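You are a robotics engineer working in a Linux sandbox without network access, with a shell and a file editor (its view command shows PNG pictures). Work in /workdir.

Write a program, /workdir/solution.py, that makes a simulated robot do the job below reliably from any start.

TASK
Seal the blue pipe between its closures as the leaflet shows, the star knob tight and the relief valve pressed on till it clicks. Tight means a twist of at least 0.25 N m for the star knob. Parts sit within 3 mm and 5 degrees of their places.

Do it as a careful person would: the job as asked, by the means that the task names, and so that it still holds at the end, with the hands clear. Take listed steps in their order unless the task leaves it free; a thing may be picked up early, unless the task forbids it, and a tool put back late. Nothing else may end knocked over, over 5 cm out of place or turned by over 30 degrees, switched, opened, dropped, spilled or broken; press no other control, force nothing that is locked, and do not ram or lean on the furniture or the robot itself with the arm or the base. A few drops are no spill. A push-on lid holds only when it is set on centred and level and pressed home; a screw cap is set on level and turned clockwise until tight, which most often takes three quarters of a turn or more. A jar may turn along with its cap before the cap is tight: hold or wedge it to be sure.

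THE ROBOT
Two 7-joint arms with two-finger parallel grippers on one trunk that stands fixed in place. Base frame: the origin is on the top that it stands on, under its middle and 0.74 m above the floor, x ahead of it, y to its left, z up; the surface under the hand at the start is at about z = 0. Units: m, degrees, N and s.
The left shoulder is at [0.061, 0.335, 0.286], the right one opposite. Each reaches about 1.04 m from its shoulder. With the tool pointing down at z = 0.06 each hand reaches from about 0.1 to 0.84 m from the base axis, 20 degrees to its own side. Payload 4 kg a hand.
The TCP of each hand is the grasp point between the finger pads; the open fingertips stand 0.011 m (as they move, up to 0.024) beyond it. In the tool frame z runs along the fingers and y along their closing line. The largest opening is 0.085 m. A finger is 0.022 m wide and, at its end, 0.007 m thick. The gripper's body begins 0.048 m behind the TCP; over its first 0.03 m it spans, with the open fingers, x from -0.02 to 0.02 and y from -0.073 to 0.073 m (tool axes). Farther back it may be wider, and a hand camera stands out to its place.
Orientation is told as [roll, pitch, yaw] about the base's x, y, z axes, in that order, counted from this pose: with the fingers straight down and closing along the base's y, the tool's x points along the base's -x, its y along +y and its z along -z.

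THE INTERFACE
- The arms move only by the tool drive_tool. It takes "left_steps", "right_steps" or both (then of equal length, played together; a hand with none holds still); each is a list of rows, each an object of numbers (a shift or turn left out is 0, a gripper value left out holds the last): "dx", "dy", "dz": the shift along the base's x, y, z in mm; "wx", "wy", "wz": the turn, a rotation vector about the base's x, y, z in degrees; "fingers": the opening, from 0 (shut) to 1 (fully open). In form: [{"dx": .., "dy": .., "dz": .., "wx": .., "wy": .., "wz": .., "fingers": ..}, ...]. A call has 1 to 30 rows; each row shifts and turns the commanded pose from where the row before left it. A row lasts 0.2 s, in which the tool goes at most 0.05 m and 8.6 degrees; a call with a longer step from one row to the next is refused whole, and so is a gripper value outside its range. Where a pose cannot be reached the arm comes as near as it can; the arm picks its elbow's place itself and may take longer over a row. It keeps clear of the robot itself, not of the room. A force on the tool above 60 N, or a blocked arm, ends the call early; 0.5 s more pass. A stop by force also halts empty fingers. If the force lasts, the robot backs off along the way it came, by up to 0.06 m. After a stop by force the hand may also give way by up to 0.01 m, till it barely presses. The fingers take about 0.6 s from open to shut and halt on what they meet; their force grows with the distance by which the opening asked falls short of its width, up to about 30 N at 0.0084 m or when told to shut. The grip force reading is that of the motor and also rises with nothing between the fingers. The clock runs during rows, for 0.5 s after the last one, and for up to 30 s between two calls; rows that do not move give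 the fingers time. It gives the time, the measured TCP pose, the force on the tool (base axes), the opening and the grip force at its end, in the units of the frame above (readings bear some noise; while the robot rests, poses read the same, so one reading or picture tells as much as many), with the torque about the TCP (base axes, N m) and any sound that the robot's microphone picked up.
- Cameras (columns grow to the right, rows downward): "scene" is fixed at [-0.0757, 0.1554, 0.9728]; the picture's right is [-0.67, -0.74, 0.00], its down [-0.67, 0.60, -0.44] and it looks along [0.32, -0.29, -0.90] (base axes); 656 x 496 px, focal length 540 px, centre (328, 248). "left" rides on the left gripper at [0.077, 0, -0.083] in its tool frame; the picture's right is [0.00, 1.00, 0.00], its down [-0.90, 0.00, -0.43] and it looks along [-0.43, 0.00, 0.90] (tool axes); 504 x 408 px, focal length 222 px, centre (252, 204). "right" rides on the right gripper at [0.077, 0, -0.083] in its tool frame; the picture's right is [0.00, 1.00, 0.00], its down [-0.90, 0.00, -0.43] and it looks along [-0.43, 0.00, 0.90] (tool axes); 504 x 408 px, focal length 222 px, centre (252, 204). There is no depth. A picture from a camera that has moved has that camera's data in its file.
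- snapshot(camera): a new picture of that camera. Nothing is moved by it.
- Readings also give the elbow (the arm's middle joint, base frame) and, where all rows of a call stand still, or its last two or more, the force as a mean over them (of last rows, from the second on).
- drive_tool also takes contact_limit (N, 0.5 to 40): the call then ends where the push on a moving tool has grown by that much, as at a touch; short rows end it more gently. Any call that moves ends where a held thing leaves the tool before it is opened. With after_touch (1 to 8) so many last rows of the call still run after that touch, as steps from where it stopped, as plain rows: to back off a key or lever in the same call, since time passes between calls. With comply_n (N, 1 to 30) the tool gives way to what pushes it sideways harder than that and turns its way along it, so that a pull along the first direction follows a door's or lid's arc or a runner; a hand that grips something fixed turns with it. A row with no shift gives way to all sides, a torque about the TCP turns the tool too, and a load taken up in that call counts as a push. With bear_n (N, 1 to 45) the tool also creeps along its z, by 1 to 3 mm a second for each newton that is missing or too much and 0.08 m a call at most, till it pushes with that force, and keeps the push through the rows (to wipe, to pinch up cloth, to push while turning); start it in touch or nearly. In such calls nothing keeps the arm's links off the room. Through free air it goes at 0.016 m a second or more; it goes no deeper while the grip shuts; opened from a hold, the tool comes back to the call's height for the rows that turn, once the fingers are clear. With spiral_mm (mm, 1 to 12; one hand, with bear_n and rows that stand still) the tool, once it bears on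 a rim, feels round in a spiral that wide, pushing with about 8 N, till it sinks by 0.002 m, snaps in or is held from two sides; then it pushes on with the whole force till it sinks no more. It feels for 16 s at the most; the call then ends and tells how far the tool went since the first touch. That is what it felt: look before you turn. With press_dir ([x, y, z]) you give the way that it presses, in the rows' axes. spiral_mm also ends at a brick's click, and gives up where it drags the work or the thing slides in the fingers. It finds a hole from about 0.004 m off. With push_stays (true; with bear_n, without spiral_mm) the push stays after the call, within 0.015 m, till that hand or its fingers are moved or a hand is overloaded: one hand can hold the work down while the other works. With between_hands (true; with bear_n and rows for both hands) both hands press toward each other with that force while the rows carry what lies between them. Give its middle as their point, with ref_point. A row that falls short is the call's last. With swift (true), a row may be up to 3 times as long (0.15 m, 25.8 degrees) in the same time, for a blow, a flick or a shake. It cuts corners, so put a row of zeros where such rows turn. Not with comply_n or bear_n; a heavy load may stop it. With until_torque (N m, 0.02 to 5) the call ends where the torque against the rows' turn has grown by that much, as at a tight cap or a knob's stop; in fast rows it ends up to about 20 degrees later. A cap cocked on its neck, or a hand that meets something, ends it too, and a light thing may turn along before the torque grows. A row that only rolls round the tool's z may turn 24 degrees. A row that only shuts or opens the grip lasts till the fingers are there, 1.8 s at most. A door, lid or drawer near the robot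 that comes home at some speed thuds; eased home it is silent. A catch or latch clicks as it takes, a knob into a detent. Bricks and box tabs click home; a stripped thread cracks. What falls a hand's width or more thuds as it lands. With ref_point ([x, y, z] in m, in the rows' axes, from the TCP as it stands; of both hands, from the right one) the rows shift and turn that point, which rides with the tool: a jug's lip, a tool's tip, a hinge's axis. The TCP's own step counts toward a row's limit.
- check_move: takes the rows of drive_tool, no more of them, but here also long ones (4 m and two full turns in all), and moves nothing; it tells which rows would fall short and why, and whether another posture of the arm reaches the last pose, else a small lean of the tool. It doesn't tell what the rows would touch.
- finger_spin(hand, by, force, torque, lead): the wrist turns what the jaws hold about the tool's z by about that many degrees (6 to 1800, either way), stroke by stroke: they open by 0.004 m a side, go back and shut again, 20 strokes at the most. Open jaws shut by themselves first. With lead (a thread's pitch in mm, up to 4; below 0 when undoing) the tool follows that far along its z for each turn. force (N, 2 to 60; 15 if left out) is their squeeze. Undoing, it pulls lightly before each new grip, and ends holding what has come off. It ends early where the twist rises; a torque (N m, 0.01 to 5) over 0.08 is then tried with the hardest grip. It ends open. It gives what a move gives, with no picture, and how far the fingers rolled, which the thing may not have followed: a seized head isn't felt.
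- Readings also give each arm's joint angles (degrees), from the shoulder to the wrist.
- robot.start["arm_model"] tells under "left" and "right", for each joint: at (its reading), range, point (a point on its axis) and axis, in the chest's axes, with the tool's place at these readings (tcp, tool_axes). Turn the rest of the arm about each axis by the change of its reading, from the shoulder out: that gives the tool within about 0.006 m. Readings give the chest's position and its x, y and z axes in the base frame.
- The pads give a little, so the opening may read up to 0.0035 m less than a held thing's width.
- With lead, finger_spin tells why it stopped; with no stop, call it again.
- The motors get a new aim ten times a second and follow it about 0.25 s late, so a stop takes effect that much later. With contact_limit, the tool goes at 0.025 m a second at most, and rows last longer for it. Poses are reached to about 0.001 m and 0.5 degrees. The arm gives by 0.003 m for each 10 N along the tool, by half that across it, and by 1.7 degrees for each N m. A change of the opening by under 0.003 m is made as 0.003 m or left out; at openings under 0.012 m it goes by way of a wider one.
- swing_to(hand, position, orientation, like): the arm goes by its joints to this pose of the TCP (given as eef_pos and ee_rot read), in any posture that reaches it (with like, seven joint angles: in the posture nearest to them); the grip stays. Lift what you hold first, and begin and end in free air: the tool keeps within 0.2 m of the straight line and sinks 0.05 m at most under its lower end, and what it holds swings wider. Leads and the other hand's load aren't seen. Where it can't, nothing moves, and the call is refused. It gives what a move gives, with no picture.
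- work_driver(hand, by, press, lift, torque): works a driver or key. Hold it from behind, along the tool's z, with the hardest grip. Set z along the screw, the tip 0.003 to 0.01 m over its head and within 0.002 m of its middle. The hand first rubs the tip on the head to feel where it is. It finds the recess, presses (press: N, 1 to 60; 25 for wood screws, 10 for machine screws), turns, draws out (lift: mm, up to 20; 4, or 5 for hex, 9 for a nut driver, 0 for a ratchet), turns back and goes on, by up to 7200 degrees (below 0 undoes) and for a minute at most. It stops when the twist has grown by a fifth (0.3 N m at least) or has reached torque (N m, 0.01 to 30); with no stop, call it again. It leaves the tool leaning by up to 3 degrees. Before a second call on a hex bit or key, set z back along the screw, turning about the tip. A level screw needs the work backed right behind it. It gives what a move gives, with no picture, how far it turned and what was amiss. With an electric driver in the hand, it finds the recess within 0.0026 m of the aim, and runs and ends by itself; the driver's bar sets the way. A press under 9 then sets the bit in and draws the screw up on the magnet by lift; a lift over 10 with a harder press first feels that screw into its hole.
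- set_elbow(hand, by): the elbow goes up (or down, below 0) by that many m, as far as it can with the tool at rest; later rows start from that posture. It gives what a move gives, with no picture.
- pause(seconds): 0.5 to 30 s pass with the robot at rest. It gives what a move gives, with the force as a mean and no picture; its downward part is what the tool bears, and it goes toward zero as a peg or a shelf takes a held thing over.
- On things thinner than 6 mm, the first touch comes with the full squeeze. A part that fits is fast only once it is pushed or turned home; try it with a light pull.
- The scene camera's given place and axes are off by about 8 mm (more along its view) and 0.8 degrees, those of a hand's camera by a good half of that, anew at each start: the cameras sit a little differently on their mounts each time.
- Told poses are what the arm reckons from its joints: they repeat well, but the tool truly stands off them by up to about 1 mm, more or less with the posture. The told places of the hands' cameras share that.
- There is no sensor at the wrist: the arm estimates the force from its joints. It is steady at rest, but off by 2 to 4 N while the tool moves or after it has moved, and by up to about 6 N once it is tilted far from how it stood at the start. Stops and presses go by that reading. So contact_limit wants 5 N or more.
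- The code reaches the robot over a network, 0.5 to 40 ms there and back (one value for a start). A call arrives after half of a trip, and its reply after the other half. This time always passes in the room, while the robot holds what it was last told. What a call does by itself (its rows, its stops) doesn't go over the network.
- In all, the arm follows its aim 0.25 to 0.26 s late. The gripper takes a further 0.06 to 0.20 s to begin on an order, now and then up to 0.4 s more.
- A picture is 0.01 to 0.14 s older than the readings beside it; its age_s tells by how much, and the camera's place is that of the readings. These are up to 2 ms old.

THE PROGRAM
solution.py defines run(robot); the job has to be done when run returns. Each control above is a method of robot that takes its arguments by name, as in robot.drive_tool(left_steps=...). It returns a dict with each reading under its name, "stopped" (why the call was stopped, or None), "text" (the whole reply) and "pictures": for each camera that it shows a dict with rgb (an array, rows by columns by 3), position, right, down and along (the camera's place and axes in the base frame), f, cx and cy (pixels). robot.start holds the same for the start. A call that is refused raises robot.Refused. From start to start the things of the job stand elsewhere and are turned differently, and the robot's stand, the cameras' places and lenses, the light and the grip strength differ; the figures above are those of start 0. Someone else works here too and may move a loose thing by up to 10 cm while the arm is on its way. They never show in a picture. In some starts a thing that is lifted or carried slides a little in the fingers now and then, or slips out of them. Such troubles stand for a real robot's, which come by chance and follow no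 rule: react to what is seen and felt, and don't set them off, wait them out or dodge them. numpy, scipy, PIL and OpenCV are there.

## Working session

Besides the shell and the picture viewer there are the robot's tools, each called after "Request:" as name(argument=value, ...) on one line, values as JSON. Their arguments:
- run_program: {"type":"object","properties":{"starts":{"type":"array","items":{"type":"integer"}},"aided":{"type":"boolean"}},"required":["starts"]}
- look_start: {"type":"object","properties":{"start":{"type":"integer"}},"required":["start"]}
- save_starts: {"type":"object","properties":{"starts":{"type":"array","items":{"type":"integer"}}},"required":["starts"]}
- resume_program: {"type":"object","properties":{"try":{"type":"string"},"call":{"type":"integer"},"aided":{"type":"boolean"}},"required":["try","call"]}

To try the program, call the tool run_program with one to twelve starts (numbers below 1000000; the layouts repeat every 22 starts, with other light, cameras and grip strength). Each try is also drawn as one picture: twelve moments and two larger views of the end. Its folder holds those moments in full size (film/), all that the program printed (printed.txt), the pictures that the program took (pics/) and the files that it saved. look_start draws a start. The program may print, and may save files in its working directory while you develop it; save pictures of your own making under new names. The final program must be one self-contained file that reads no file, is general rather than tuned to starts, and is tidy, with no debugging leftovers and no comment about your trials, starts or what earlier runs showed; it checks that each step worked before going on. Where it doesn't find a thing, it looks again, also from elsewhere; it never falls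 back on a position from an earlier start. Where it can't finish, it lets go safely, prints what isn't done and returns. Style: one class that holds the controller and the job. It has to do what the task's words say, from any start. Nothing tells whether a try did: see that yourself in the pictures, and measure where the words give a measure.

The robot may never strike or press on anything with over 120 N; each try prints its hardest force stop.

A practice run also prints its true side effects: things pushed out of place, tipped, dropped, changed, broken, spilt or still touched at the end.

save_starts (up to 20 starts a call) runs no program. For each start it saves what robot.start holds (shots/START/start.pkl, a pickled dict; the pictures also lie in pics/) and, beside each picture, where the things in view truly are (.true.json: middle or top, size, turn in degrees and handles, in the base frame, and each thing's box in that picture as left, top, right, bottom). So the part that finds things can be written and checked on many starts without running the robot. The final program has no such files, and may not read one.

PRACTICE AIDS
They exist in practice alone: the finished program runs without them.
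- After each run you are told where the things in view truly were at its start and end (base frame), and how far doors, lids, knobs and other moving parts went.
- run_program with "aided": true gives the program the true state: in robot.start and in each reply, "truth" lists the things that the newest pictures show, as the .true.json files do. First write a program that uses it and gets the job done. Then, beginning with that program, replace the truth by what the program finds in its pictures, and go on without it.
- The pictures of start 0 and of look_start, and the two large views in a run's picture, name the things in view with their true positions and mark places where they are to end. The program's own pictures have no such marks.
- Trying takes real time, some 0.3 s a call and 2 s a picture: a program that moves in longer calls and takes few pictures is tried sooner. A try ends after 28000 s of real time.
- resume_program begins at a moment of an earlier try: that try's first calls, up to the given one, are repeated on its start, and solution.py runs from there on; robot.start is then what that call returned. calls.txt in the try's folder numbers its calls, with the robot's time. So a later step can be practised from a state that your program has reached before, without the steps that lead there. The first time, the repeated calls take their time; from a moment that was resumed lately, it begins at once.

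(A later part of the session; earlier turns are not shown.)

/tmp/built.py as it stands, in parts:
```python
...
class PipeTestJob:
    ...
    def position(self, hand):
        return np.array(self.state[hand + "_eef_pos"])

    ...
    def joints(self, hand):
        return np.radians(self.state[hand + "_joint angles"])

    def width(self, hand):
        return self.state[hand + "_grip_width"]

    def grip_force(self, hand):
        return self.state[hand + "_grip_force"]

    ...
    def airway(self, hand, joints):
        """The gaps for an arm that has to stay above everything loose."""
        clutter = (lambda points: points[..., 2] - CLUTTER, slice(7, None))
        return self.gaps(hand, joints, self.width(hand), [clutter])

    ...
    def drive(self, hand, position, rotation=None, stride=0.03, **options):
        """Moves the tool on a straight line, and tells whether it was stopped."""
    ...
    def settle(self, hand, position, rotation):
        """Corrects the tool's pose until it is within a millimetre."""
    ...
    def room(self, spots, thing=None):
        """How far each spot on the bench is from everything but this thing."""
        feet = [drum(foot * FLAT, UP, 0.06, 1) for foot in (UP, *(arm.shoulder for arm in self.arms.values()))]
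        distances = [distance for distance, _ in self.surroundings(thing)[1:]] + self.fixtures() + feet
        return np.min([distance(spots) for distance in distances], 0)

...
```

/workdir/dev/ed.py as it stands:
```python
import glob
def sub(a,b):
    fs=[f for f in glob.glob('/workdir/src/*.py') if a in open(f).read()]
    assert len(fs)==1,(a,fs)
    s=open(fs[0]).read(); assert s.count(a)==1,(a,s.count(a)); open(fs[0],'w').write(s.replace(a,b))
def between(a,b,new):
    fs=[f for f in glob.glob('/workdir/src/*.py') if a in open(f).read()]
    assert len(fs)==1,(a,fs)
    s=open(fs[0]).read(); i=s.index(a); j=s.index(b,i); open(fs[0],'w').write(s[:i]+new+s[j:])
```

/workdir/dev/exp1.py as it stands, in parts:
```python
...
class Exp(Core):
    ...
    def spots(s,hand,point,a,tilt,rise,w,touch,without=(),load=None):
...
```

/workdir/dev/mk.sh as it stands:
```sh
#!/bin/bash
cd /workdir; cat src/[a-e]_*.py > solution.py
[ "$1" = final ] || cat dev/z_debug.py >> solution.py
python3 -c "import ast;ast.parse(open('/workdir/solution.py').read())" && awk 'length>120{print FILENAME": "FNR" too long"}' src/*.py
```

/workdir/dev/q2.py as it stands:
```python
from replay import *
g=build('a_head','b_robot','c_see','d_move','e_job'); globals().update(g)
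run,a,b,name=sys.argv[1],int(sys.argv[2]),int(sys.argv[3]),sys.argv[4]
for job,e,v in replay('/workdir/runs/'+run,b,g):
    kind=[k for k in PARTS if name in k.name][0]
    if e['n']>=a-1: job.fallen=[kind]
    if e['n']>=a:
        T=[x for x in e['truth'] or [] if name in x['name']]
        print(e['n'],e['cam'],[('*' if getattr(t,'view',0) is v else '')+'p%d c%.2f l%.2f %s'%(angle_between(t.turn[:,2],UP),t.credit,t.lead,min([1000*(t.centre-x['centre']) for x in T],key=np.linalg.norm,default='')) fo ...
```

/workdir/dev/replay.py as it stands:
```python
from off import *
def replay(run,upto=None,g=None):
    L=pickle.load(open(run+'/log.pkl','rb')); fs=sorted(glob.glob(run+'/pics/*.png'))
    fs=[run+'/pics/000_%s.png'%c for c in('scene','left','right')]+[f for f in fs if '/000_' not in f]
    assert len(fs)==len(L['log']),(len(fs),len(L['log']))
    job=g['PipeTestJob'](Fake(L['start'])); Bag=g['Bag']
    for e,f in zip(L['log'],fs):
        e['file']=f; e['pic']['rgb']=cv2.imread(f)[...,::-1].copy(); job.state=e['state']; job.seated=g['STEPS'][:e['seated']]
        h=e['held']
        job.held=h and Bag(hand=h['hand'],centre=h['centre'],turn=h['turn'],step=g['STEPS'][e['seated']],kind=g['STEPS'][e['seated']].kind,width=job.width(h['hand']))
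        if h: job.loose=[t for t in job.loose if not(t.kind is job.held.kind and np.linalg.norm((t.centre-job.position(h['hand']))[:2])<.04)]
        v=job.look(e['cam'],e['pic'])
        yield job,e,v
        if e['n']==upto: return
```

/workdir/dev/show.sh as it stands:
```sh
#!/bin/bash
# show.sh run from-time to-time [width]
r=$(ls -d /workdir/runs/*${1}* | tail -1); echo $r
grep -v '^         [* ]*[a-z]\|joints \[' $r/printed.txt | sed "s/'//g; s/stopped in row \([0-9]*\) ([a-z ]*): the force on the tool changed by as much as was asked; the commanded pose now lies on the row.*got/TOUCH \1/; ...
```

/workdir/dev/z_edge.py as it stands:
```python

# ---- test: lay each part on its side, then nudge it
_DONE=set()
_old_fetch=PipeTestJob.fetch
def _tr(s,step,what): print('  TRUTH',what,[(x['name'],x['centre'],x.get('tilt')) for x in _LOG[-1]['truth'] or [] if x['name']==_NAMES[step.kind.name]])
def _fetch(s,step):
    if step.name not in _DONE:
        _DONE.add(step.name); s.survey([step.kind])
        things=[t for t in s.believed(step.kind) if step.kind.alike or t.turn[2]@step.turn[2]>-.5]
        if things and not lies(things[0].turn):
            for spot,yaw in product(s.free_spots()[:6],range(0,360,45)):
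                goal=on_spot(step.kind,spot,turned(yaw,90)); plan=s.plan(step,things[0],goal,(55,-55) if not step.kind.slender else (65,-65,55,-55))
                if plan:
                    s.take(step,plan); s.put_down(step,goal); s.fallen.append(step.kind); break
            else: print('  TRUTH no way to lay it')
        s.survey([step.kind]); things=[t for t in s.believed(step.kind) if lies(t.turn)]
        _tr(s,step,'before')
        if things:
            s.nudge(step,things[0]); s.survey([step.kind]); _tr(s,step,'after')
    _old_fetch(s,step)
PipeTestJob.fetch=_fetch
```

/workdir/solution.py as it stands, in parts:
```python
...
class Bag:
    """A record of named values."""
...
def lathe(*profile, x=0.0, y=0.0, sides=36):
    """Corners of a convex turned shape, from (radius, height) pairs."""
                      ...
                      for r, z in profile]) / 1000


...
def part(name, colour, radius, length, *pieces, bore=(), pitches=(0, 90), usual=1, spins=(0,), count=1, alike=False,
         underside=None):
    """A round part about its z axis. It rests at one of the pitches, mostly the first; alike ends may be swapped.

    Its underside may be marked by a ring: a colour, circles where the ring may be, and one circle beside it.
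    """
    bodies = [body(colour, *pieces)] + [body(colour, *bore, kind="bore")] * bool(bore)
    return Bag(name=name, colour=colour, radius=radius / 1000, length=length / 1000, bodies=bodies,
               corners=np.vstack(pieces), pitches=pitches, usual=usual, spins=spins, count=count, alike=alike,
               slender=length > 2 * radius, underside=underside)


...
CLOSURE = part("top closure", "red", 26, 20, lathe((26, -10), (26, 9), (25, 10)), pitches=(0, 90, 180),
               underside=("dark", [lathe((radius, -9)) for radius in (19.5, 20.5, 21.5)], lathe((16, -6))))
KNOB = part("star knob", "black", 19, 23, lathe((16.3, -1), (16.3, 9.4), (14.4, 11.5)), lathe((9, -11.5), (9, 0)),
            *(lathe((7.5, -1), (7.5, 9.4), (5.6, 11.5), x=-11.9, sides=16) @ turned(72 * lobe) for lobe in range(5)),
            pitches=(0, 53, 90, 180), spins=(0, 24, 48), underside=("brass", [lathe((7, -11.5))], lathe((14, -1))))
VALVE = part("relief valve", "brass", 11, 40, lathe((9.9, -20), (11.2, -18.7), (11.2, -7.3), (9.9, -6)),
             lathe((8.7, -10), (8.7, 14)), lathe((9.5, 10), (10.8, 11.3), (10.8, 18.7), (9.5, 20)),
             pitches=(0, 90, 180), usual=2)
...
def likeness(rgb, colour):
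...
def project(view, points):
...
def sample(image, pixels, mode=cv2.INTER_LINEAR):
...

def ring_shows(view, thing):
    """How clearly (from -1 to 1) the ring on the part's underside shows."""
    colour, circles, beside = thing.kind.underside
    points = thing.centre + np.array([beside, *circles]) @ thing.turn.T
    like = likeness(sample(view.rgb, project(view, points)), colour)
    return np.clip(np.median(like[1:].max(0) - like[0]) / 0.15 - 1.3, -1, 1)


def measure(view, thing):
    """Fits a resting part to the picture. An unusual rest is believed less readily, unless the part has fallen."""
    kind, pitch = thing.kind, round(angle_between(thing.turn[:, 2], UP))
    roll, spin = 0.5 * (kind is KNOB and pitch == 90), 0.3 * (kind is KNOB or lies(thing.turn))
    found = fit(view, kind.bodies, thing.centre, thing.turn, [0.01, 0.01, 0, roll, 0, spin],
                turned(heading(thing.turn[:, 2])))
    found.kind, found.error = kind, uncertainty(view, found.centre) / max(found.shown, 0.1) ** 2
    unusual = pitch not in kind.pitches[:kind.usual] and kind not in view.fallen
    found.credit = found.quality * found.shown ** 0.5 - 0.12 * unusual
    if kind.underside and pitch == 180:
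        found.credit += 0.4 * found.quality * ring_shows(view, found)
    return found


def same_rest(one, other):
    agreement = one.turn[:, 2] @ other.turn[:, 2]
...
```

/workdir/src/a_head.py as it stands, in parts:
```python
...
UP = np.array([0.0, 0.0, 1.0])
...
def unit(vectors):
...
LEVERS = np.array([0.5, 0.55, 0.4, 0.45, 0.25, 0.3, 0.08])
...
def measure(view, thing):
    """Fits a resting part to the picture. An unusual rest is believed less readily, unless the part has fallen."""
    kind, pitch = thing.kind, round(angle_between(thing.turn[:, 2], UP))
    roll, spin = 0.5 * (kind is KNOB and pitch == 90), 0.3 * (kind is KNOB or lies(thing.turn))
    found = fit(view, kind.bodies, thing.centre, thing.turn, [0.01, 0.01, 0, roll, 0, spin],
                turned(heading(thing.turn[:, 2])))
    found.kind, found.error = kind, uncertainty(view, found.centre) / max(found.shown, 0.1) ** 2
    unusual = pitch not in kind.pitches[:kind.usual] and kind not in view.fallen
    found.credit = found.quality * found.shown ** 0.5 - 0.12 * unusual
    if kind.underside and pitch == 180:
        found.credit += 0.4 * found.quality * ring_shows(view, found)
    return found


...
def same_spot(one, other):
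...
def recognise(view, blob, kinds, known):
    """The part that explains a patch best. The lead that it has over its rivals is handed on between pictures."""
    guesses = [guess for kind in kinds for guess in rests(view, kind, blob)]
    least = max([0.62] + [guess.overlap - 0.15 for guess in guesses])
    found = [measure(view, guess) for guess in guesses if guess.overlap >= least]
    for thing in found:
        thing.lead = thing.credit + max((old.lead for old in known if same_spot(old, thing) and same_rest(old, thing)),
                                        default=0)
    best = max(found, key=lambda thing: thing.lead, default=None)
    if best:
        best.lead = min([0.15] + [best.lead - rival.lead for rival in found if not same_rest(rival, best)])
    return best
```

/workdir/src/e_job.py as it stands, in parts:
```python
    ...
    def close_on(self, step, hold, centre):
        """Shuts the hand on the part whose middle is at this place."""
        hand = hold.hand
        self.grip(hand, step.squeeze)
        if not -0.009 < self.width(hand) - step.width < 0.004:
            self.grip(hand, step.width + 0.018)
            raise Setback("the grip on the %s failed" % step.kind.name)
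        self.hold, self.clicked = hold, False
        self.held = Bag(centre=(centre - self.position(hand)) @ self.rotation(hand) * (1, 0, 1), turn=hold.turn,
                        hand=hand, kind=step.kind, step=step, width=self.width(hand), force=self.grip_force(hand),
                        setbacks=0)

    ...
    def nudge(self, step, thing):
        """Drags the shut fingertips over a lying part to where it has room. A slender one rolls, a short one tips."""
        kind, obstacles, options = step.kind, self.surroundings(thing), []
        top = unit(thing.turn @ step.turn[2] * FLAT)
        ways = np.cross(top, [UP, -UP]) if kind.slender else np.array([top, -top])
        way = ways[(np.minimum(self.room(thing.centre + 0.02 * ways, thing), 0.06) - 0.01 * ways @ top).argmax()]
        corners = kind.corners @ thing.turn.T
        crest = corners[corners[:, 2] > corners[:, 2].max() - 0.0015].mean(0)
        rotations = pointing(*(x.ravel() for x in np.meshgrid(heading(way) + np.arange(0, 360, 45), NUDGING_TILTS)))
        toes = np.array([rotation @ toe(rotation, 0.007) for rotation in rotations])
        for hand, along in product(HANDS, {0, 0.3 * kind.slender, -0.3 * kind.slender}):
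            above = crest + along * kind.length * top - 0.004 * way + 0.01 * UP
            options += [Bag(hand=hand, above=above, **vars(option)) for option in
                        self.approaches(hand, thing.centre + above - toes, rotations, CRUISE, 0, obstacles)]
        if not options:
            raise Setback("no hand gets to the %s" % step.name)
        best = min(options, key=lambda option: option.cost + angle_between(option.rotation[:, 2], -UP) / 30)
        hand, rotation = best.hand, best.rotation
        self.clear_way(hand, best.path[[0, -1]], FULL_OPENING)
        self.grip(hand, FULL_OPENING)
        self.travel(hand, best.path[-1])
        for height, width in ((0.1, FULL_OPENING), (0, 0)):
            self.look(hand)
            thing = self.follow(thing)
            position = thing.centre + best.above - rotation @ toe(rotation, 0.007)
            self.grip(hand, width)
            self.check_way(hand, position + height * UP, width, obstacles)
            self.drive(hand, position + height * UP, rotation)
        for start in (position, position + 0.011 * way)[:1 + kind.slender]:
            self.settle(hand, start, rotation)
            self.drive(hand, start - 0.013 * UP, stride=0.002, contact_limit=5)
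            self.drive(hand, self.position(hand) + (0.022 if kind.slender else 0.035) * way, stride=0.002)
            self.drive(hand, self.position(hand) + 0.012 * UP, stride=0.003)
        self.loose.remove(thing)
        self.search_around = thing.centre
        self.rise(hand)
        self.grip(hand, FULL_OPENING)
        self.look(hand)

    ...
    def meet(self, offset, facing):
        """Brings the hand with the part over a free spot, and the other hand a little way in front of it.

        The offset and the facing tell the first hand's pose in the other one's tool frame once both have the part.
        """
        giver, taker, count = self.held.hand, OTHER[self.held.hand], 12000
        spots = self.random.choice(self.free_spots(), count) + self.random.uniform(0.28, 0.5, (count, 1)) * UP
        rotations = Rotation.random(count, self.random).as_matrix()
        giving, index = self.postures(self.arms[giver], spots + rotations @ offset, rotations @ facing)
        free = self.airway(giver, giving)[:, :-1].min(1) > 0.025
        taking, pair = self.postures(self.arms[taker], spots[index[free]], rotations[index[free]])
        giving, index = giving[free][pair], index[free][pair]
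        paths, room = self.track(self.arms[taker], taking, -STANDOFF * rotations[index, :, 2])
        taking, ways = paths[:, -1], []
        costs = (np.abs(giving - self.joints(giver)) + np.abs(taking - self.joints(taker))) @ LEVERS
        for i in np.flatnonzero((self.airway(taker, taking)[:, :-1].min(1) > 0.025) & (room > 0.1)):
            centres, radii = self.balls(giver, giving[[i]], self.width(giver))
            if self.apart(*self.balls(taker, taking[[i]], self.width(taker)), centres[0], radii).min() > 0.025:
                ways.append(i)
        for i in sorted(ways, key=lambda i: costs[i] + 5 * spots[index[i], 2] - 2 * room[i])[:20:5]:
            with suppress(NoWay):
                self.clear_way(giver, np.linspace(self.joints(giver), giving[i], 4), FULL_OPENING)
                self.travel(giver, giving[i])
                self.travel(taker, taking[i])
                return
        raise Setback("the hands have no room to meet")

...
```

```bash
cd /workdir; dev/show.sh 027_start6 95 150 200 | grep -v PLAN | head -50; grep -n "TRUTH before.*core" runs/027_start8/printed.txt; awk '/TRUTH before.*core/{f=1} /TRUTH after.*core/{f=0} f' runs/027_start8/printed.txt | grep -v "^         [* ]*[a-z]\|joints" | sed "s/'//g" | cut -c1-190 | tail -16
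```

```text
/workdir/runs/027_start6
 96.0 r drive 1x{fingers: 0.68} -> [279.1 101.4 171.4] [0.0, 0.0, -150.4] F [-0.5, 0.7, 0.2] w 58.3 0.0 
 97.2 r drive 3x{dx: 0.08, dy: -0.13, dz: -26.55, wz: 0.13} -> [280. 101.4 91.5] [0.1, -0.1, -149.9] F [-1.0, -0.4, 0.5] w 58.3 0.0 
 LOOK 15 right 0.3s plate q0.78 s0.53 u2.9 [192.7 78.5] yaw-67.6 e[-0.3 -0.5 -0.5]
 100.5 r drive 2x{dx: -0.44, dy: -0.09, dz: -29.88, wx: 0.07, wy: -0.02, wz: -0.05} {contact_limit: 12} -> [279. 100.9 31.5] [0.1, -0.1, -149.8] F [-0.6, 1.1, 2.4] w 58.3 0.0 
 LOOK 16 right 0.3s noplate [(0.66, 0.07)]
 101.8 r drive 1x{fingers: 0.39} -> [278.9 100.8 32.1] [0.0, -0.1, -149.9] F [-1.0, 0.4, 2.8] w 34.3 3.2 
 104.9 r drive 13x{dz: 19.05} -> [278.6 100.4 278.9] [0.0, 0.0, -149.9] F [-0.5, 0.8, -0.8] w 34.3 3.7 
 LOOK 17 right 0.7s plate q0.85 s0.61 u3.1 [194.1 79. ] yaw-67.5 e[ 1.1 0. -0.5] | HELD q[0.93, 0.94, 0.93, 0.26, 0.93, 0.93, 0.94] s0.81 d[-0.2 -0. -0.1] r[-0.1 -0. -0. ] e[-0.3 -0.5 -0.1] now e[-0.1
 106.6 l drive 1x{fingers: 0.58} -> [290.5 726.1 371.4] [0.1, -0.1, 102.5] F [2.6, -1.3, 1.3] w 49.3 0.0 
 111.8 r swing_to dev2 -> [156.8 43.7 287.8] [-5.5, -26.6, -157.6] F [2.1, 1.1, -0.7] w 34.3 3.8 
 115.2 r swing_to dev1 -> [112.6 170.6 325.6] [85.6, -70.7, 78.9] F [1.9, -0.2, -2.4] w 34.3 3.0 
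 117.8 l swing_to dev1 -> [-47.4 628.5 280.9] [27.0, 6.3, 169.0] F [0.6, -0.7, 1.8] w 49.3 0.2 
 120.0 l swing_to dev1 -> [-101.4 373.6 272.3] [53.9, -4.8, -128.3] F [-0.1, 2.8, 0.2] w 49.3 0.0 
 122.1 l swing_to dev0 -> [-11.4 204.7 322.6] [91.7, -19.0, -105.8] F [1.2, 2.2, -0.7] w 49.3 0.1 
 123.7 l drive 2x{dx: 23.9, dy: -6.8, dz: 0.41, wx: -0.1, wy: 0.09} -> [ 36. 191.5 323. ] [91.4, -19.1, -105.7] F [0.5, 0.6, -1.1] w 49.3 0.0 
 124.5 l drive 7x{dx: 4.19, dy: -1.18, dz: 0.17, wx: -0.03, wy: -0.02} {contact_limit: 8} -> [ 36.7 190.3 323.1] [91.2, -19.2, -105.6] F [0.9, 2.0, 0.1] w 49.3 0.0 ["left hand out of reach, approached
 125.2 l drive 1x{dx: 28.64, dy: -7.09, dz: 1.1, wx: -0.13, wy: -0.33, wz: -0.04} -> [ 36.6 190.4 323.1] [91.2, -19.1, -105.7] F [0.8, 2.1, 0.2] w 49.3 0.1 ["left hand out of reach, approached as far 
 125.9 l drive 1x{dx: 28.74, dy: -7.19, dz: 1.1, wx: -0.23, wy: -0.3, wz: 0.06} -> [ 36.6 190.4 323.1] [91.2, -19.1, -105.7] F [0.8, 2.2, 0.1] w 49.3 0.1 ["left hand out of reach, approached as far as
 126.7 l drive 1x{dx: 28.74, dy: -7.19, dz: 1.1, wx: -0.23, wy: -0.3, wz: 0.06} -> [ 36.6 190.4 323.1] [91.2, -19.1, -105.7] F [0.7, 2.0, 0.3] w 49.3 0.0 ["left hand out of reach, approached as far as
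 128.4 l drive 6x{dx: -8.07, dy: 2.31, dz: -0.16, wx: -0.04, wy: -0.05, wz: 0.01} -> [-11.6 205.3 321.7] [91.7, -19.3, -105.9] F [4.5, 0.4, -0.3] w 49.3 0.2 
Setback: the left hand does not get to its place
 129.3 l drive 1x{fingers: 0.68} -> [-11.7 205.3 321.6] [91.7, -19.3, -105.9] F [4.5, 0.4, -0.1] w 58.3 0.1 
 130.1 r drive 1x{dz: 4.38} -> [112.4 170.3 330. ] [85.5, -70.8, 79.0] F [2.2, 0.8, -1.1] w 34.3 3.3 
 LOOK 18 scene 0.7s plate q0.81 s0.77 u27.6 [194.7 88. ] yaw-67.4 e[ 1.7 9. -0.5]
STEP lower seal 130.1
Setback: the right hand cannot put the seal down there
 LOOK 19 scene 0.7s plate q0.81 s0.77 u27.6 [194.7 88. ] yaw-67.4 e[ 1.7 9. -0.5]
 133.9 r swing_to dev1 -> [117.6 163.1 281.2] [19.1, -53.9, 148.8] F [-0.9, 0.5, 0.4] w 34.3 3.5 
 136.6 r swing_to dev1 -> [218.9 234.8 325.7] [-15.8, -7.4, 176.0] F [-0.7, -0.2, -0.7] w 34.3 3.2 
 137.9 r swing_to dev1 -> [294.3 122.4 267. ] [0.0, -0.2, -179.9] F [-0.4, 0.7, -0.9] w 34.3 3.3 
 LOOK 20 right 0.8s plate q0.85 s0.51 u3.8 [193.9 78.8] yaw-67.5 e[ 0.9 -0.2 -0.5] | HELD q[0.91, 0.91, 0.91, 0.14, 0.91, 0.91, 0.91] s0.81 d[-0.2 -0. -0.1] r[-0. 0. -0.] e[ 0.4 -0.6 -0. ] now e[ 0.6 
 140.8 r drive 7x{dx: -0.04, dy: 0.07, dz: -29.99, wy: -0.03} -> [294.5 123.8 57.2] [-0.1, 0.0, -179.9] F [0.7, 0.2, 0.9] w 34.3 3.2 
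 141.5 r drive 1x{dx: -0.47, dy: -0.92, dz: -0.1, wx: -0.1} -> [293.2 122.6 57. ] [-0.1, 0.0, -179.9] F [0.8, 0.9, 1.7] w 34.3 3.1 
 143.2 r drive 6x{dx: 0.14, dy: 0.05, dz: -4.32, wx: -0.02} {contact_limit: 6} -> [294.1 122.3 31.9] [0.3, 0.4, -179.9] F [-0.5, -1.2, 2.8] w 34.3 3.6 
 144.2 r drive 1x{fingers: 0.61} -> [294.2 122.1 30.7] [0.4, 0.3, -179.9] F [-0.2, 0.0, 1.4] w 52.4 0.0 
 LOOK 21 right 0.5s noplate [(0.71, 0.06)]
 147.7 r drive 12x{dz: 18.79} -> [294.4 122.4 257.1] [0.3, 0.4, -179.9] F [-0.3, 0.9, -1.5] w 52.4 0.0 
STEP lower seal 147.7
98:  TRUTH before [('filler core', [0.262, 0.026, 0.01], 90)]
   LOOK 21 right 1.0s plate q0.76 s0.86 u2.5 [ 264.6 -131.2] yaw-153.7 e[-0.4  0.8 -0.5]
    131.9 r drive 1x{fingers: 1.0}  -> [306.3  29.4 288.9] [0.1, 0.0, -44.8] F [-0.9, 0.6, -0.9] w 85.1 0.1 
    133.4 r drive 5x{dx: -0.25, dy: 0.03, dz: -26.93, wx: -0.01, wy: 0.01, wz: -0.04}  -> [304.4  29.9 154.6] [-0.2, -0.1, -45.2] F [-0.7, 1.1, -0.6] w 85.1 0.0 
   LOOK 22 right 0.7s plate q0.77 s0.55 u3.6 [ 264.9 -131.4] yaw-153.7 e[-0.1  0.6 -0.5]
    135.5 r drive 1x{fingers: 0.0}  -> [304.4  30.  154.5] [-0.1, 0.0, -45.3] F [-0.9, 1.1, -0.5] w 0.0 33.0 
    136.9 r drive 4x{dx: 0.26, dy: -0.06, dz: -25.06, wx: 0.02, wy: -0.02, wz: 0.07}  -> [305.2  29.3  54.1] [0.0, 0.2, -44.8] F [-0.6, 1.2, 0.7] w 0.0 32.7 
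    139.1 r drive 7x{dx: 0.03, dy: 0.07, dz: -1.83} {contact_limit: 5} -> [305.4  29.9  44.2] [0.1, 0.2, -44.8] F [-0.9, 0.9, 1.6] w 0.0 32.9 ["stopped in row 7 (right hand): the force on th
    142.0 r drive 12x{dy: -1.83}  -> [305.3   8.5  43.9] [0.1, 0.2, -44.8] F [0.0, 3.0, -0.3] w 0.0 32.4 
    143.5 r drive 5x{dz: 2.4}  -> [305.7   8.2  55.9] [0.1, 0.2, -44.8] F [-1.0, 0.5, -1.3] w 0.0 32.8 
    144.2 r drive 1x{dx: -0.26, dy: 10.58, dz: -1.63, wx: -0.21, wy: -0.07, wz: -0.21}  -> [305.   18.7  54.5] [-0.2, -0.4, -45.2] F [-0.2, 0.5, -0.4] w 0.0 32.7 
    146.3 r drive 7x{dx: 0.06, dy: 0.01, dz: -1.89} {contact_limit: 5} -> [305.8  18.7  44. ] [-0.1, -0.2, -45.2] F [-0.8, 1.4, 1.5] w 0.0 33.3 ["stopped in row 7 (right hand): the force on 
    149.2 r drive 12x{dy: -1.83}  -> [306.4  -2.6  44.4] [-0.1, -0.3, -45.2] F [0.0, 1.8, -0.2] w 0.0 32.7 
    150.8 r drive 5x{dz: 2.4}  -> [305.8  -2.9  55.7] [-0.1, -0.3, -45.2] F [-1.0, 0.6, -1.4] w 0.0 32.7 
    153.5 r drive 11x{dz: 18.54}  -> [305.9  -2.8 259.4] [-0.1, -0.2, -45.2] F [0.4, 1.0, -1.3] w 0.0 33.2 
    154.8 r drive 1x{fingers: 1.0}  -> [305.8  -2.7 259.3] [-0.1, -0.2, -45.2] F [0.4, 0.7, -1.2] w 84.7 0.0 
   LOOK 23 right 1.0s plate q0.75 s0.87 u2.2 [ 264.7 -131.1] yaw-153.7 e[-0.3  0.9 -0.5]
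```

```bash
cd /workdir; grep -h "fingers': 0.29\|fingers': 0.39" runs/02[012]*/printed.txt | sed 's/.*fingers/f/' | awk '{print $2, $(NF-1), $NF}' | sort | uniq | awk '{a[$1]=a[$1]" "$2"/"$3} END{for(k in a) print k,a[k]}'
```

```text
0.39}  32.0/4.9 32.3/0.1 32.4/5.6 32.7/0.0 32.7/0.1 32.8/0.1 32.8/0.2 32.8/5.7 32.9/0.0 32.9/0.2 32.9/5.1 33.1/0.0 33.1/0.1 33.1/4.2 33.1/4.8 33.3/0.0 33.3/0.1 33.3/3.6 33.4/0.1 33.4/4.7 33.5/0.0 33.5/0.1 33.5/0.2 33.6/0.0 33.6/0.1 33.6/0.2 33.7/0.0 33.7/0.1 33.8/0.0 33.9/4.0 34.0/0.0 34.0/0.1 34.1/0.1 34.3/2.1 34.3/2.5 34.3/2.9 34.3/3.1 34.4/3.5 34.4/3.8 34.5/2.7 34.5/3.6 34.7/3.9 measured/one']
0.29}  24.0/7.3 24.0/7.9 25.6/4.3 25.6/4.6 25.8/4.4 25.9/4.3 25.9/4.5 25.9/5.0 26.0/4.2 26.0/4.4 26.0/4.6 26.1/4.3 26.1/4.4 26.1/5.0 26.5/4.1 26.5/4.6
```

```bash
cd /workdir/dev; awk '/TRUTH before.*seal/{f=1} /TRUTH after.*seal/{exit} f' ../runs/027_start6/printed.txt | grep -v "^         [* ]*[a-z]\|joints" | sed "s/'//g" | cut -c1-170 | tail -12; python3 - <<'E'
import cv2,glob,numpy as np
f=[x for x in sorted(glob.glob('/workdir/runs/027_start6/pics/*.png')) if '/000_' not in x]
cv2.imwrite('/workdir/pics/t.png',np.hstack([cv2.imread(f[n-1]) for n in(10,11,12)]))
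E
```

```text
     66.0 r drive 5x{dx: -0.12, dy: 0.21, dz: -27.01, wy: 0.03}  -> [295.9 117.9 173. ] [0.1, 0.0, -135.0] F [0.4, 1.3, 2.0] w 84.7 0.1 
   LOOK 11 right 1.0s plate q0.83 s0.82 u2.1 [193.   78.5] yaw-67.5 e[-0.  -0.5 -0.5]
     68.4 r drive 1x{fingers: 0.0}  -> [296.  118.1 173.6] [0.1, 0.1, -135.0] F [0.1, 1.1, 1.9] w 0.0 27.0 
     69.7 r drive 4x{dx: -0.04, dy: 0.04, dz: -25.06, wy: 0.04}  -> [296.8 118.1  73.1] [-0.3, -0.1, -135.0] F [-1.4, -0.4, 2.3] w 0.0 27.3 
     70.4 r drive 1x{dx: -0.97, dy: 0.14, dz: 0.27, wx: -0.14, wy: -0.28}  -> [295.  118.5  72.7] [0.1, -0.1, -135.0] F [0.1, 1.4, 0.8] w 0.0 27.7 
     71.2 r drive 1x{dx: 0.83, dy: -0.26, dz: 0.67, wx: 0.14}  -> [296.  117.8  73.7] [0.1, -0.1, -135.0] F [-0.5, 1.7, 0.1] w 0.0 27.3 
     73.1 r drive 7x{dx: -0.02, dy: 0.06, dz: -1.9} {contact_limit: 5} -> [296.5 118.9  61.4] [0.1, 0.0, -135.0] F [0.4, 1.0, 3.5] w 0.0 27.3 
     77.2 r drive 18x{dx: 1.37, dy: 1.37}  -> [321.3 143.2  60.2] [0.2, -0.1, -135.0] F [-0.8, -0.5, 1.0] w 0.0 27.4 
     78.8 r drive 5x{dz: 2.4}  -> [321.3 143.8  73.4] [0.1, -0.1, -135.0] F [0.0, -0.3, -1.1] w 0.0 27.4 
     81.3 r drive 10x{dz: 18.66}  -> [321.2 143.4 259.8] [0.1, -0.1, -135.0] F [0.2, 1.3, -0.3] w 0.0 27.3 
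     82.7 r drive 1x{fingers: 1.0}  -> [321.2 143.5 259.6] [0.1, -0.1, -135.0] F [0.6, 1.3, 0.1] w 85.1 0.2 
   LOOK 12 right 1.6s plate q0.85 s0.99 u2.1 [193.6  78.8] yaw-67.5 e[ 0.6 -0.2 -0.5]
```

View /workdir/pics/t.png

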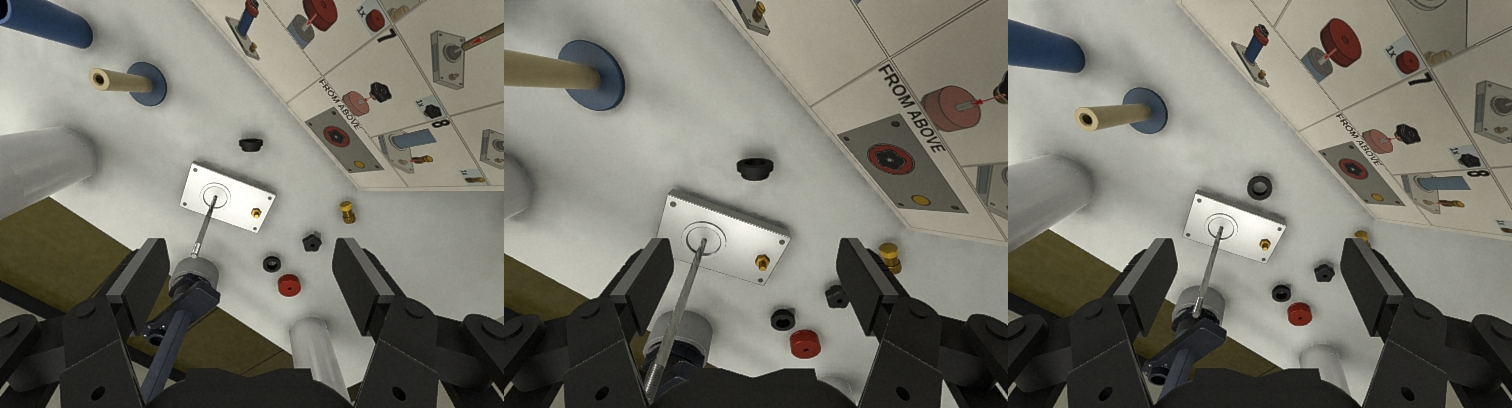

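```bash
cd /workdir/dev; python3 - <<'E'
from ed import *
sub('''        """Drags the shut fingertips over a lying part to where it has room. A slender one rolls, a short one tips."""
''','''        """Strokes a lying part toward free room with the shut fingertips. A slender one rolls, a short one tips."""
''')
sub('''        corners = kind.corners @ thing.turn.T
        crest =''','''        behind, stroke = (0.004, 0.022) if kind.slender else (0.027, 0.052)
        corners = kind.corners @ thing.turn.T
        crest =''')
sub('''top - 0.004 * way + 0.01 * UP''','''top - behind * way + 0.01 * UP''')
sub('''        for start in (position, position + 0.011 * way)[:1 + kind.slender]:
            self.settle(hand, start, rotation)
            self.drive(hand, start - 0.013 * UP, stride=0.002, contact_limit=5)
            self.drive(hand, self.position(hand) + (0.022 if kind.slender else 0.035) * way, stride=0.002)
''','''        for start in (position, position + stroke / 2 * way)[:1 + kind.slender]:
            self.settle(hand, start, rotation)
            self.drive(hand, start - 0.014 * UP, stride=0.002, contact_limit=5)
            self.drive(hand, self.position(hand) - 0.002 * UP)
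            self.drive(hand, self.position(hand) + stroke * way, stride=0.002)
''')
sub('''    found = [measure(view, guess) for guess in guesses if guess.overlap >= least]
''','''    found = [measure(view, guess) for guess in guesses if guess.overlap >= least]
    found += [measure(view, old) for old in known if old.kind in kinds and any(same_spot(old, new) for new in found)]
''')
sub('''    if kind.underside and pitch == 180:
''','''    if kind.underside and unit(found.centre - view.origin) @ found.turn[:, 2] > 0.3:
''')
sub('''        if not -0.009 < self.width(hand) - step.width < 0.004:
''','''        if not -0.009 < self.width(hand) - step.width < 0.004 or self.grip_force(hand) < 1:
''')
sub('''        taking, ways = paths[:, -1], []
        costs = (np.abs(giving - self.joints(giver)) + np.abs(taking - self.joints(taker))) @ LEVERS
        for i in np.flatnonzero((self.airway(taker, taking)[:, :-1].min(1) > 0.025) & (room > 0.1)):
''','''        gaps = np.minimum(*(self.airway(taker, paths[:, end])[:, :-1].min(1) for end in (0, -1)))
        taking, ways = paths[:, -1], []
        costs = (np.abs(giving - self.joints(giver)) + np.abs(taking - self.joints(taker))) @ LEVERS
        costs += 5 * spots[index, 2] - 2 * room + 3 * np.exp(-gaps / 0.04)
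        for i in np.flatnonzero((gaps > 0.025) & (room > 0.1)):
''')
sub('''key=lambda i: costs[i] + 5 * spots[index[i], 2] - 2 * room[i])[:20:5]''','''key=lambda i: costs[i])[:20:5]''')
E
python3 q2.py 027_start8 96 110 knob > /tmp/o1 & python3 q2.py 027_start6 29 40 seal; wait; cat /tmp/o1; grep -m1 "left hand out of reach" ../runs/027_start6/printed.txt | cut -c150-600
```

```text
29 right ['p180 c0.91 l0.15 [ 0.55  0.03 -0.  ]', '*p0 c0.83 l0.15 [ 0.21 -0.36 -0.  ]', '*p89 c0.53 l0.10 [-30.65 140.58  12.  ]']
30 scene ['*p180 c0.91 l0.15 [ 0.55  0.03 -0.  ]', '*p0 c0.83 l0.15 [ 0.21 -0.36 -0.  ]', '*p89 c0.53 l0.10 [-30.65 140.58  12.  ]']
31 right ['p180 c0.91 l0.15 [ 0.55  0.03 -0.  ]', '*p0 c0.83 l0.15 [ 0.21 -0.36 -0.  ]', '*p89 c0.45 l0.10 [-29.13 142.96  12.  ]']
32 scene ['*p180 c0.91 l0.15 [ 0.55  0.03 -0.  ]', '*p0 c0.83 l0.15 [ 0.21 -0.36 -0.  ]', '*p89 c0.45 l0.10 [-29.13 142.96  12.  ]']
33 right ['*p0 c0.92 l0.15 [ 0.48 -0.77 -0.  ]', '*p180 c0.91 l0.15 [ 0.55  0.03 -0.  ]', 'p89 c0.45 l0.10 [-29.13 142.96  12.  ]']
34 scene ['p0 c0.92 l0.15 [ 0.48 -0.77 -0.  ]', 'p180 c0.91 l0.15 [ 0.55  0.03 -0.  ]', 'p89 c0.45 l0.10 [-29.13 142.96  12.  ]']
35 right ['*p0 c0.92 l0.15 [ 0.48 -0.77 -0.  ]', 'p180 c0.91 l0.15 [ 0.55  0.03 -0.  ]', '*p89 c0.57 l0.15 [-29.22 142.64  12.  ]']
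36 scene ['*p0 c0.92 l0.15 [ 0.48 -0.77 -0.  ]', '*p180 c0.91 l0.15 [ 0.55  0.03 -0.  ]', '*p89 c0.57 l0.15 [-29.22 142.64  12.  ]']
37 right ['*p0 c0.92 l0.15 [ 0.79 -0.19 -0.  ]', '*p180 c0.91 l0.15 [ 0.55  0.03 -0.  ]', '*p89 c0.36 l0.15 [-28.9  151.76  12.  ]']
38 right ['*p0 c0.92 l0.15 [ 0.79 -0.19 -0.  ]', 'p180 c0.91 l0.15 [ 0.55  0.03 -0.  ]']
39 scene ['*p0 c0.92 l0.15 [ 0.79 -0.19 -0.  ]', '*p180 c0.91 l0.15 [ 0.55  0.03 -0.  ]']
40 left ['*p0 c0.92 l0.15 [ 0.79 -0.19 -0.  ]', '*p180 c0.91 l0.15 [ 0.55  0.03 -0.  ]']
96 left ['*p90 c0.70 l0.01 [ 9.85 -0.56  1.01]']
97 scene ['p90 c0.70 l0.01 [ 9.85 -0.56  1.01]']
98 left ['*p90 c0.75 l0.12 [ 0.08 -0.78  1.01]']
99 scene ['p90 c0.75 l0.12 [ 0.08 -0.78  1.01]', '*p0 c0.63 l0.03 [171.21 905.93  -6.5 ]']
100 right ['*p90 c0.88 l0.15 [1.64 0.06 1.01]', 'p0 c0.63 l0.03 [171.21 905.93  -6.5 ]']
101 scene ['p90 c0.88 l0.15 [1.64 0.06 1.01]', '*p0 c0.58 l0.14 [378.59 557.81  -6.5 ]']
102 left ['*p89 c0.78 l0.15 [-0.13 -0.61  1.01]', 'p0 c0.58 l0.14 [378.59 557.81  -6.5 ]']
103 scene ['p89 c0.78 l0.15 [-0.13 -0.61  1.01]', '*p52 c0.52 l0.00 [ 195.09 1006.58   -2.21]']
104 right ['*p89 c0.86 l0.15 [ 1.89 -0.15  1.01]', 'p52 c0.52 l0.00 [ 195.09 1006.58   -2.21]']
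105 scene ['p89 c0.86 l0.15 [ 1.89 -0.15  1.01]', '*p89 c0.64 l0.02 [376.29 559.78   1.01]', 'p52 c0.52 l0.00 [ 195.09 1006.58   -2.21]']
106 left ['*p90 c0.80 l0.15 [ 0.52 -0.7  -0.97]', 'p89 c0.64 l0.02 [376.29 559.78   1.01]', 'p52 c0.52 l0.00 [ 195.09 1006.58   -2.21]']
107 scene ['p90 c0.80 l0.15 [ 0.52 -0.7  -0.97]', '*p52 c0.50 l0.00 [ 195.23 1004.92   -2.21]']
108 right ['*p90 c0.90 l0.15 [ 0.96  0.08 -0.97]', 'p52 c0.50 l0.00 [ 195.23 1004.92   -2.21]']
109 scene ['p90 c0.90 l0.15 [ 0.96  0.08 -0.97]', '*p0 c0.65 l0.15 [375.3  548.22  -6.5 ]']
110 right ['*p89 c0.72 l0.15 [-0.67 -0.13  1.01]']
 F [0.9, 2.0, 0.1] w 49.3 0.0 ["left hand out of reach, approached as far as the arm can: row 1 (row 1: the arm would meet the robot's body; short by 0.004 m and 0.0 degrees)"]
```

```bash
cd /workdir/dev; python3 - <<'E'
from ed import *
sub('''underside=("dark", [lathe((radius, -9)) for radius in (19.5, 20.5, 21.5)], lathe((16, -6))))''',
    '''underside=Bag(colour="dark", circles=[lathe((radius, -9)) for radius in (19.5, 20.5, 21.5)],
                             beside=lathe((16, -6)), facing=0.3))''')
sub('''            pitches=(0, 53, 90, 180), spins=(0, 24, 48), underside=("brass", [lathe((7, -11.5))], lathe((14, -1))))''',
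    '''            pitches=(0, 53, 90, 180), spins=(0, 24, 48),
            underside=Bag(colour="brass", circles=[lathe((7, -11.5)), lathe((6, -8))], beside=lathe((14, 0)),
                          facing=-0.2))''')
sub('''    Its underside may be marked by a ring: a colour, circles where the ring may be, and one circle beside it.
''','''    Its underside may be marked by a coloured ring, which shows once that side faces the camera well enough.
''')
between('''def ring_shows''','''def measure''','''def ring_shows(view, thing):
    """How clearly (from -1 to 1) the ring on the part's underside shows, or 0 if it is not expected to."""
    ring = thing.kind.underside
    if not ring or unit(thing.centre - view.origin) @ thing.turn[:, 2] < ring.facing:
        return 0
    points = thing.centre + np.array([ring.beside, *ring.circles]) @ thing.turn.T
    like = likeness(sample(view.rgb, project(view, points)), ring.colour)
    return np.clip(np.median(like[1:].max(0) - like[0]) / 0.15 - 1.3, -1, 1)


''')
between('''    found.credit = found.quality * found.shown ** 0.5 - 0.12 * unusual''','''    return found


def same_rest''','''    found.credit = found.quality * (found.shown ** 0.5 + 0.4 * ring_shows(view, found)) - 0.12 * unusual
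''')
E
python3 q2.py 027_start8 96 110 knob | cut -c1-60 > /tmp/o1 & python3 q2.py 026_start30 78 103 knob | cut -c1-60; wait; cat /tmp/o1; ./mk.sh;  cat z_edge.py >> ../solution.py
```

```text
78 scene ['*p52 c0.59 l0.10 [92.51 21.07 16.21]']
79 left ['*p86 c0.88 l0.15 [5.01 1.23 1.01]']
80 right ['*p89 c0.97 l0.15 [0.97 0.46 1.01]']
81 right ['*p90 c0.72 l0.15 [1.46 0.12 1.01]']
82 right ['*p90 c0.50 l0.15 [ 2.86 -2.76 -0.97]']
83 scene ['*p90 c0.50 l0.15 [ 2.86 -2.76 -0.97]']
84 right ['*p89 c0.96 l0.15 [ 1.68 -0.56  1.01]']
85 right ['*p90 c0.69 l0.15 [ 1.86 -0.08  1.01]']
86 right ['*p91 c0.56 l0.15 [ 2.92 -2.68 -0.97]']
87 scene ['*p91 c0.56 l0.15 [ 2.92 -2.68 -0.97]']
88 right ['*p91 c0.93 l0.15 [ 2.98  0.14 -0.97]']
89 right ['*p90 c0.68 l0.15 [1.95 0.21 1.01]']
90 right ['*p90 c0.41 l0.15 [ 1.74 -1.92  1.01]']
91 scene ['*p90 c0.41 l0.15 [ 1.74 -1.92  1.01]']
92 right ['*p90 c0.97 l0.15 [ 1.25  0.44 -0.97]']
93 right ['*p90 c0.89 l0.15 [2.93 1.31 1.01]']
94 right ['*p91 c0.78 l0.15 [0.78 0.7  1.01]']
95 right ['*p91 c0.45 l0.15 [ 0.85 -1.1   1.01]']
96 scene ['*p91 c0.45 l0.15 [ 0.85 -1.1   1.01]']
97 right ['*p91 c0.92 l0.15 [ 1.62 -0.74  1.01]']
98 right ['*p88 c0.96 l0.15 [ 0.22 -0.43  1.01]']
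99 right ['*p90 c0.95 l0.15 [1.81 0.48 1.01]']
100 right ['*p91 c0.80 l0.15 [1.15 0.11 1.01]']
101 right ['*p91 c0.48 l0.15 [ 1.   -1.15  1.01]']
102 scene ['*p91 c0.48 l0.15 [ 1.   -1.15  1.01]']
103 right ['*p91 c0.48 l0.15 [ 1.   -1.15  1.01]']
96 left ['*p53 c0.69 l0.13 [ 9.77 -1.47 -2.21]']
97 scene ['p53 c0.69 l0.13 [ 9.77 -1.47 -2.21]']
98 left ['*p90 c1.06 l0.15 [ 0.08 -0.78  1.01]']
99 scene ['p90 c1.06 l0.15 [ 0.08 -0.78  1.01]', '*p0 c0.63 
100 right ['*p90 c0.88 l0.15 [1.64 0.06 1.01]', 'p0 c0.63 l0
101 scene ['p90 c0.88 l0.15 [1.64 0.06 1.01]', '*p0 c0.58 l0
102 left ['*p89 c1.10 l0.15 [-0.13 -0.61  1.01]', 'p0 c0.58 
103 scene ['p89 c1.10 l0.15 [-0.13 -0.61  1.01]', '*p52 c0.5
104 right ['*p89 c0.86 l0.15 [ 1.89 -0.15  1.01]', 'p52 c0.5
105 scene ['p89 c0.86 l0.15 [ 1.89 -0.15  1.01]', '*p89 c0.6
106 left ['*p90 c1.12 l0.15 [ 0.52 -0.7  -0.97]', 'p89 c0.64
107 scene ['p90 c1.12 l0.15 [ 0.52 -0.7  -0.97]', '*p52 c0.5
108 right ['*p90 c0.90 l0.15 [ 0.96  0.08 -0.97]', 'p52 c0.5
109 scene ['p90 c0.90 l0.15 [ 0.96  0.08 -0.97]', '*p0 c0.65
110 right ['*p89 c1.01 l0.15 [-0.67 -0.13  1.01]']
```

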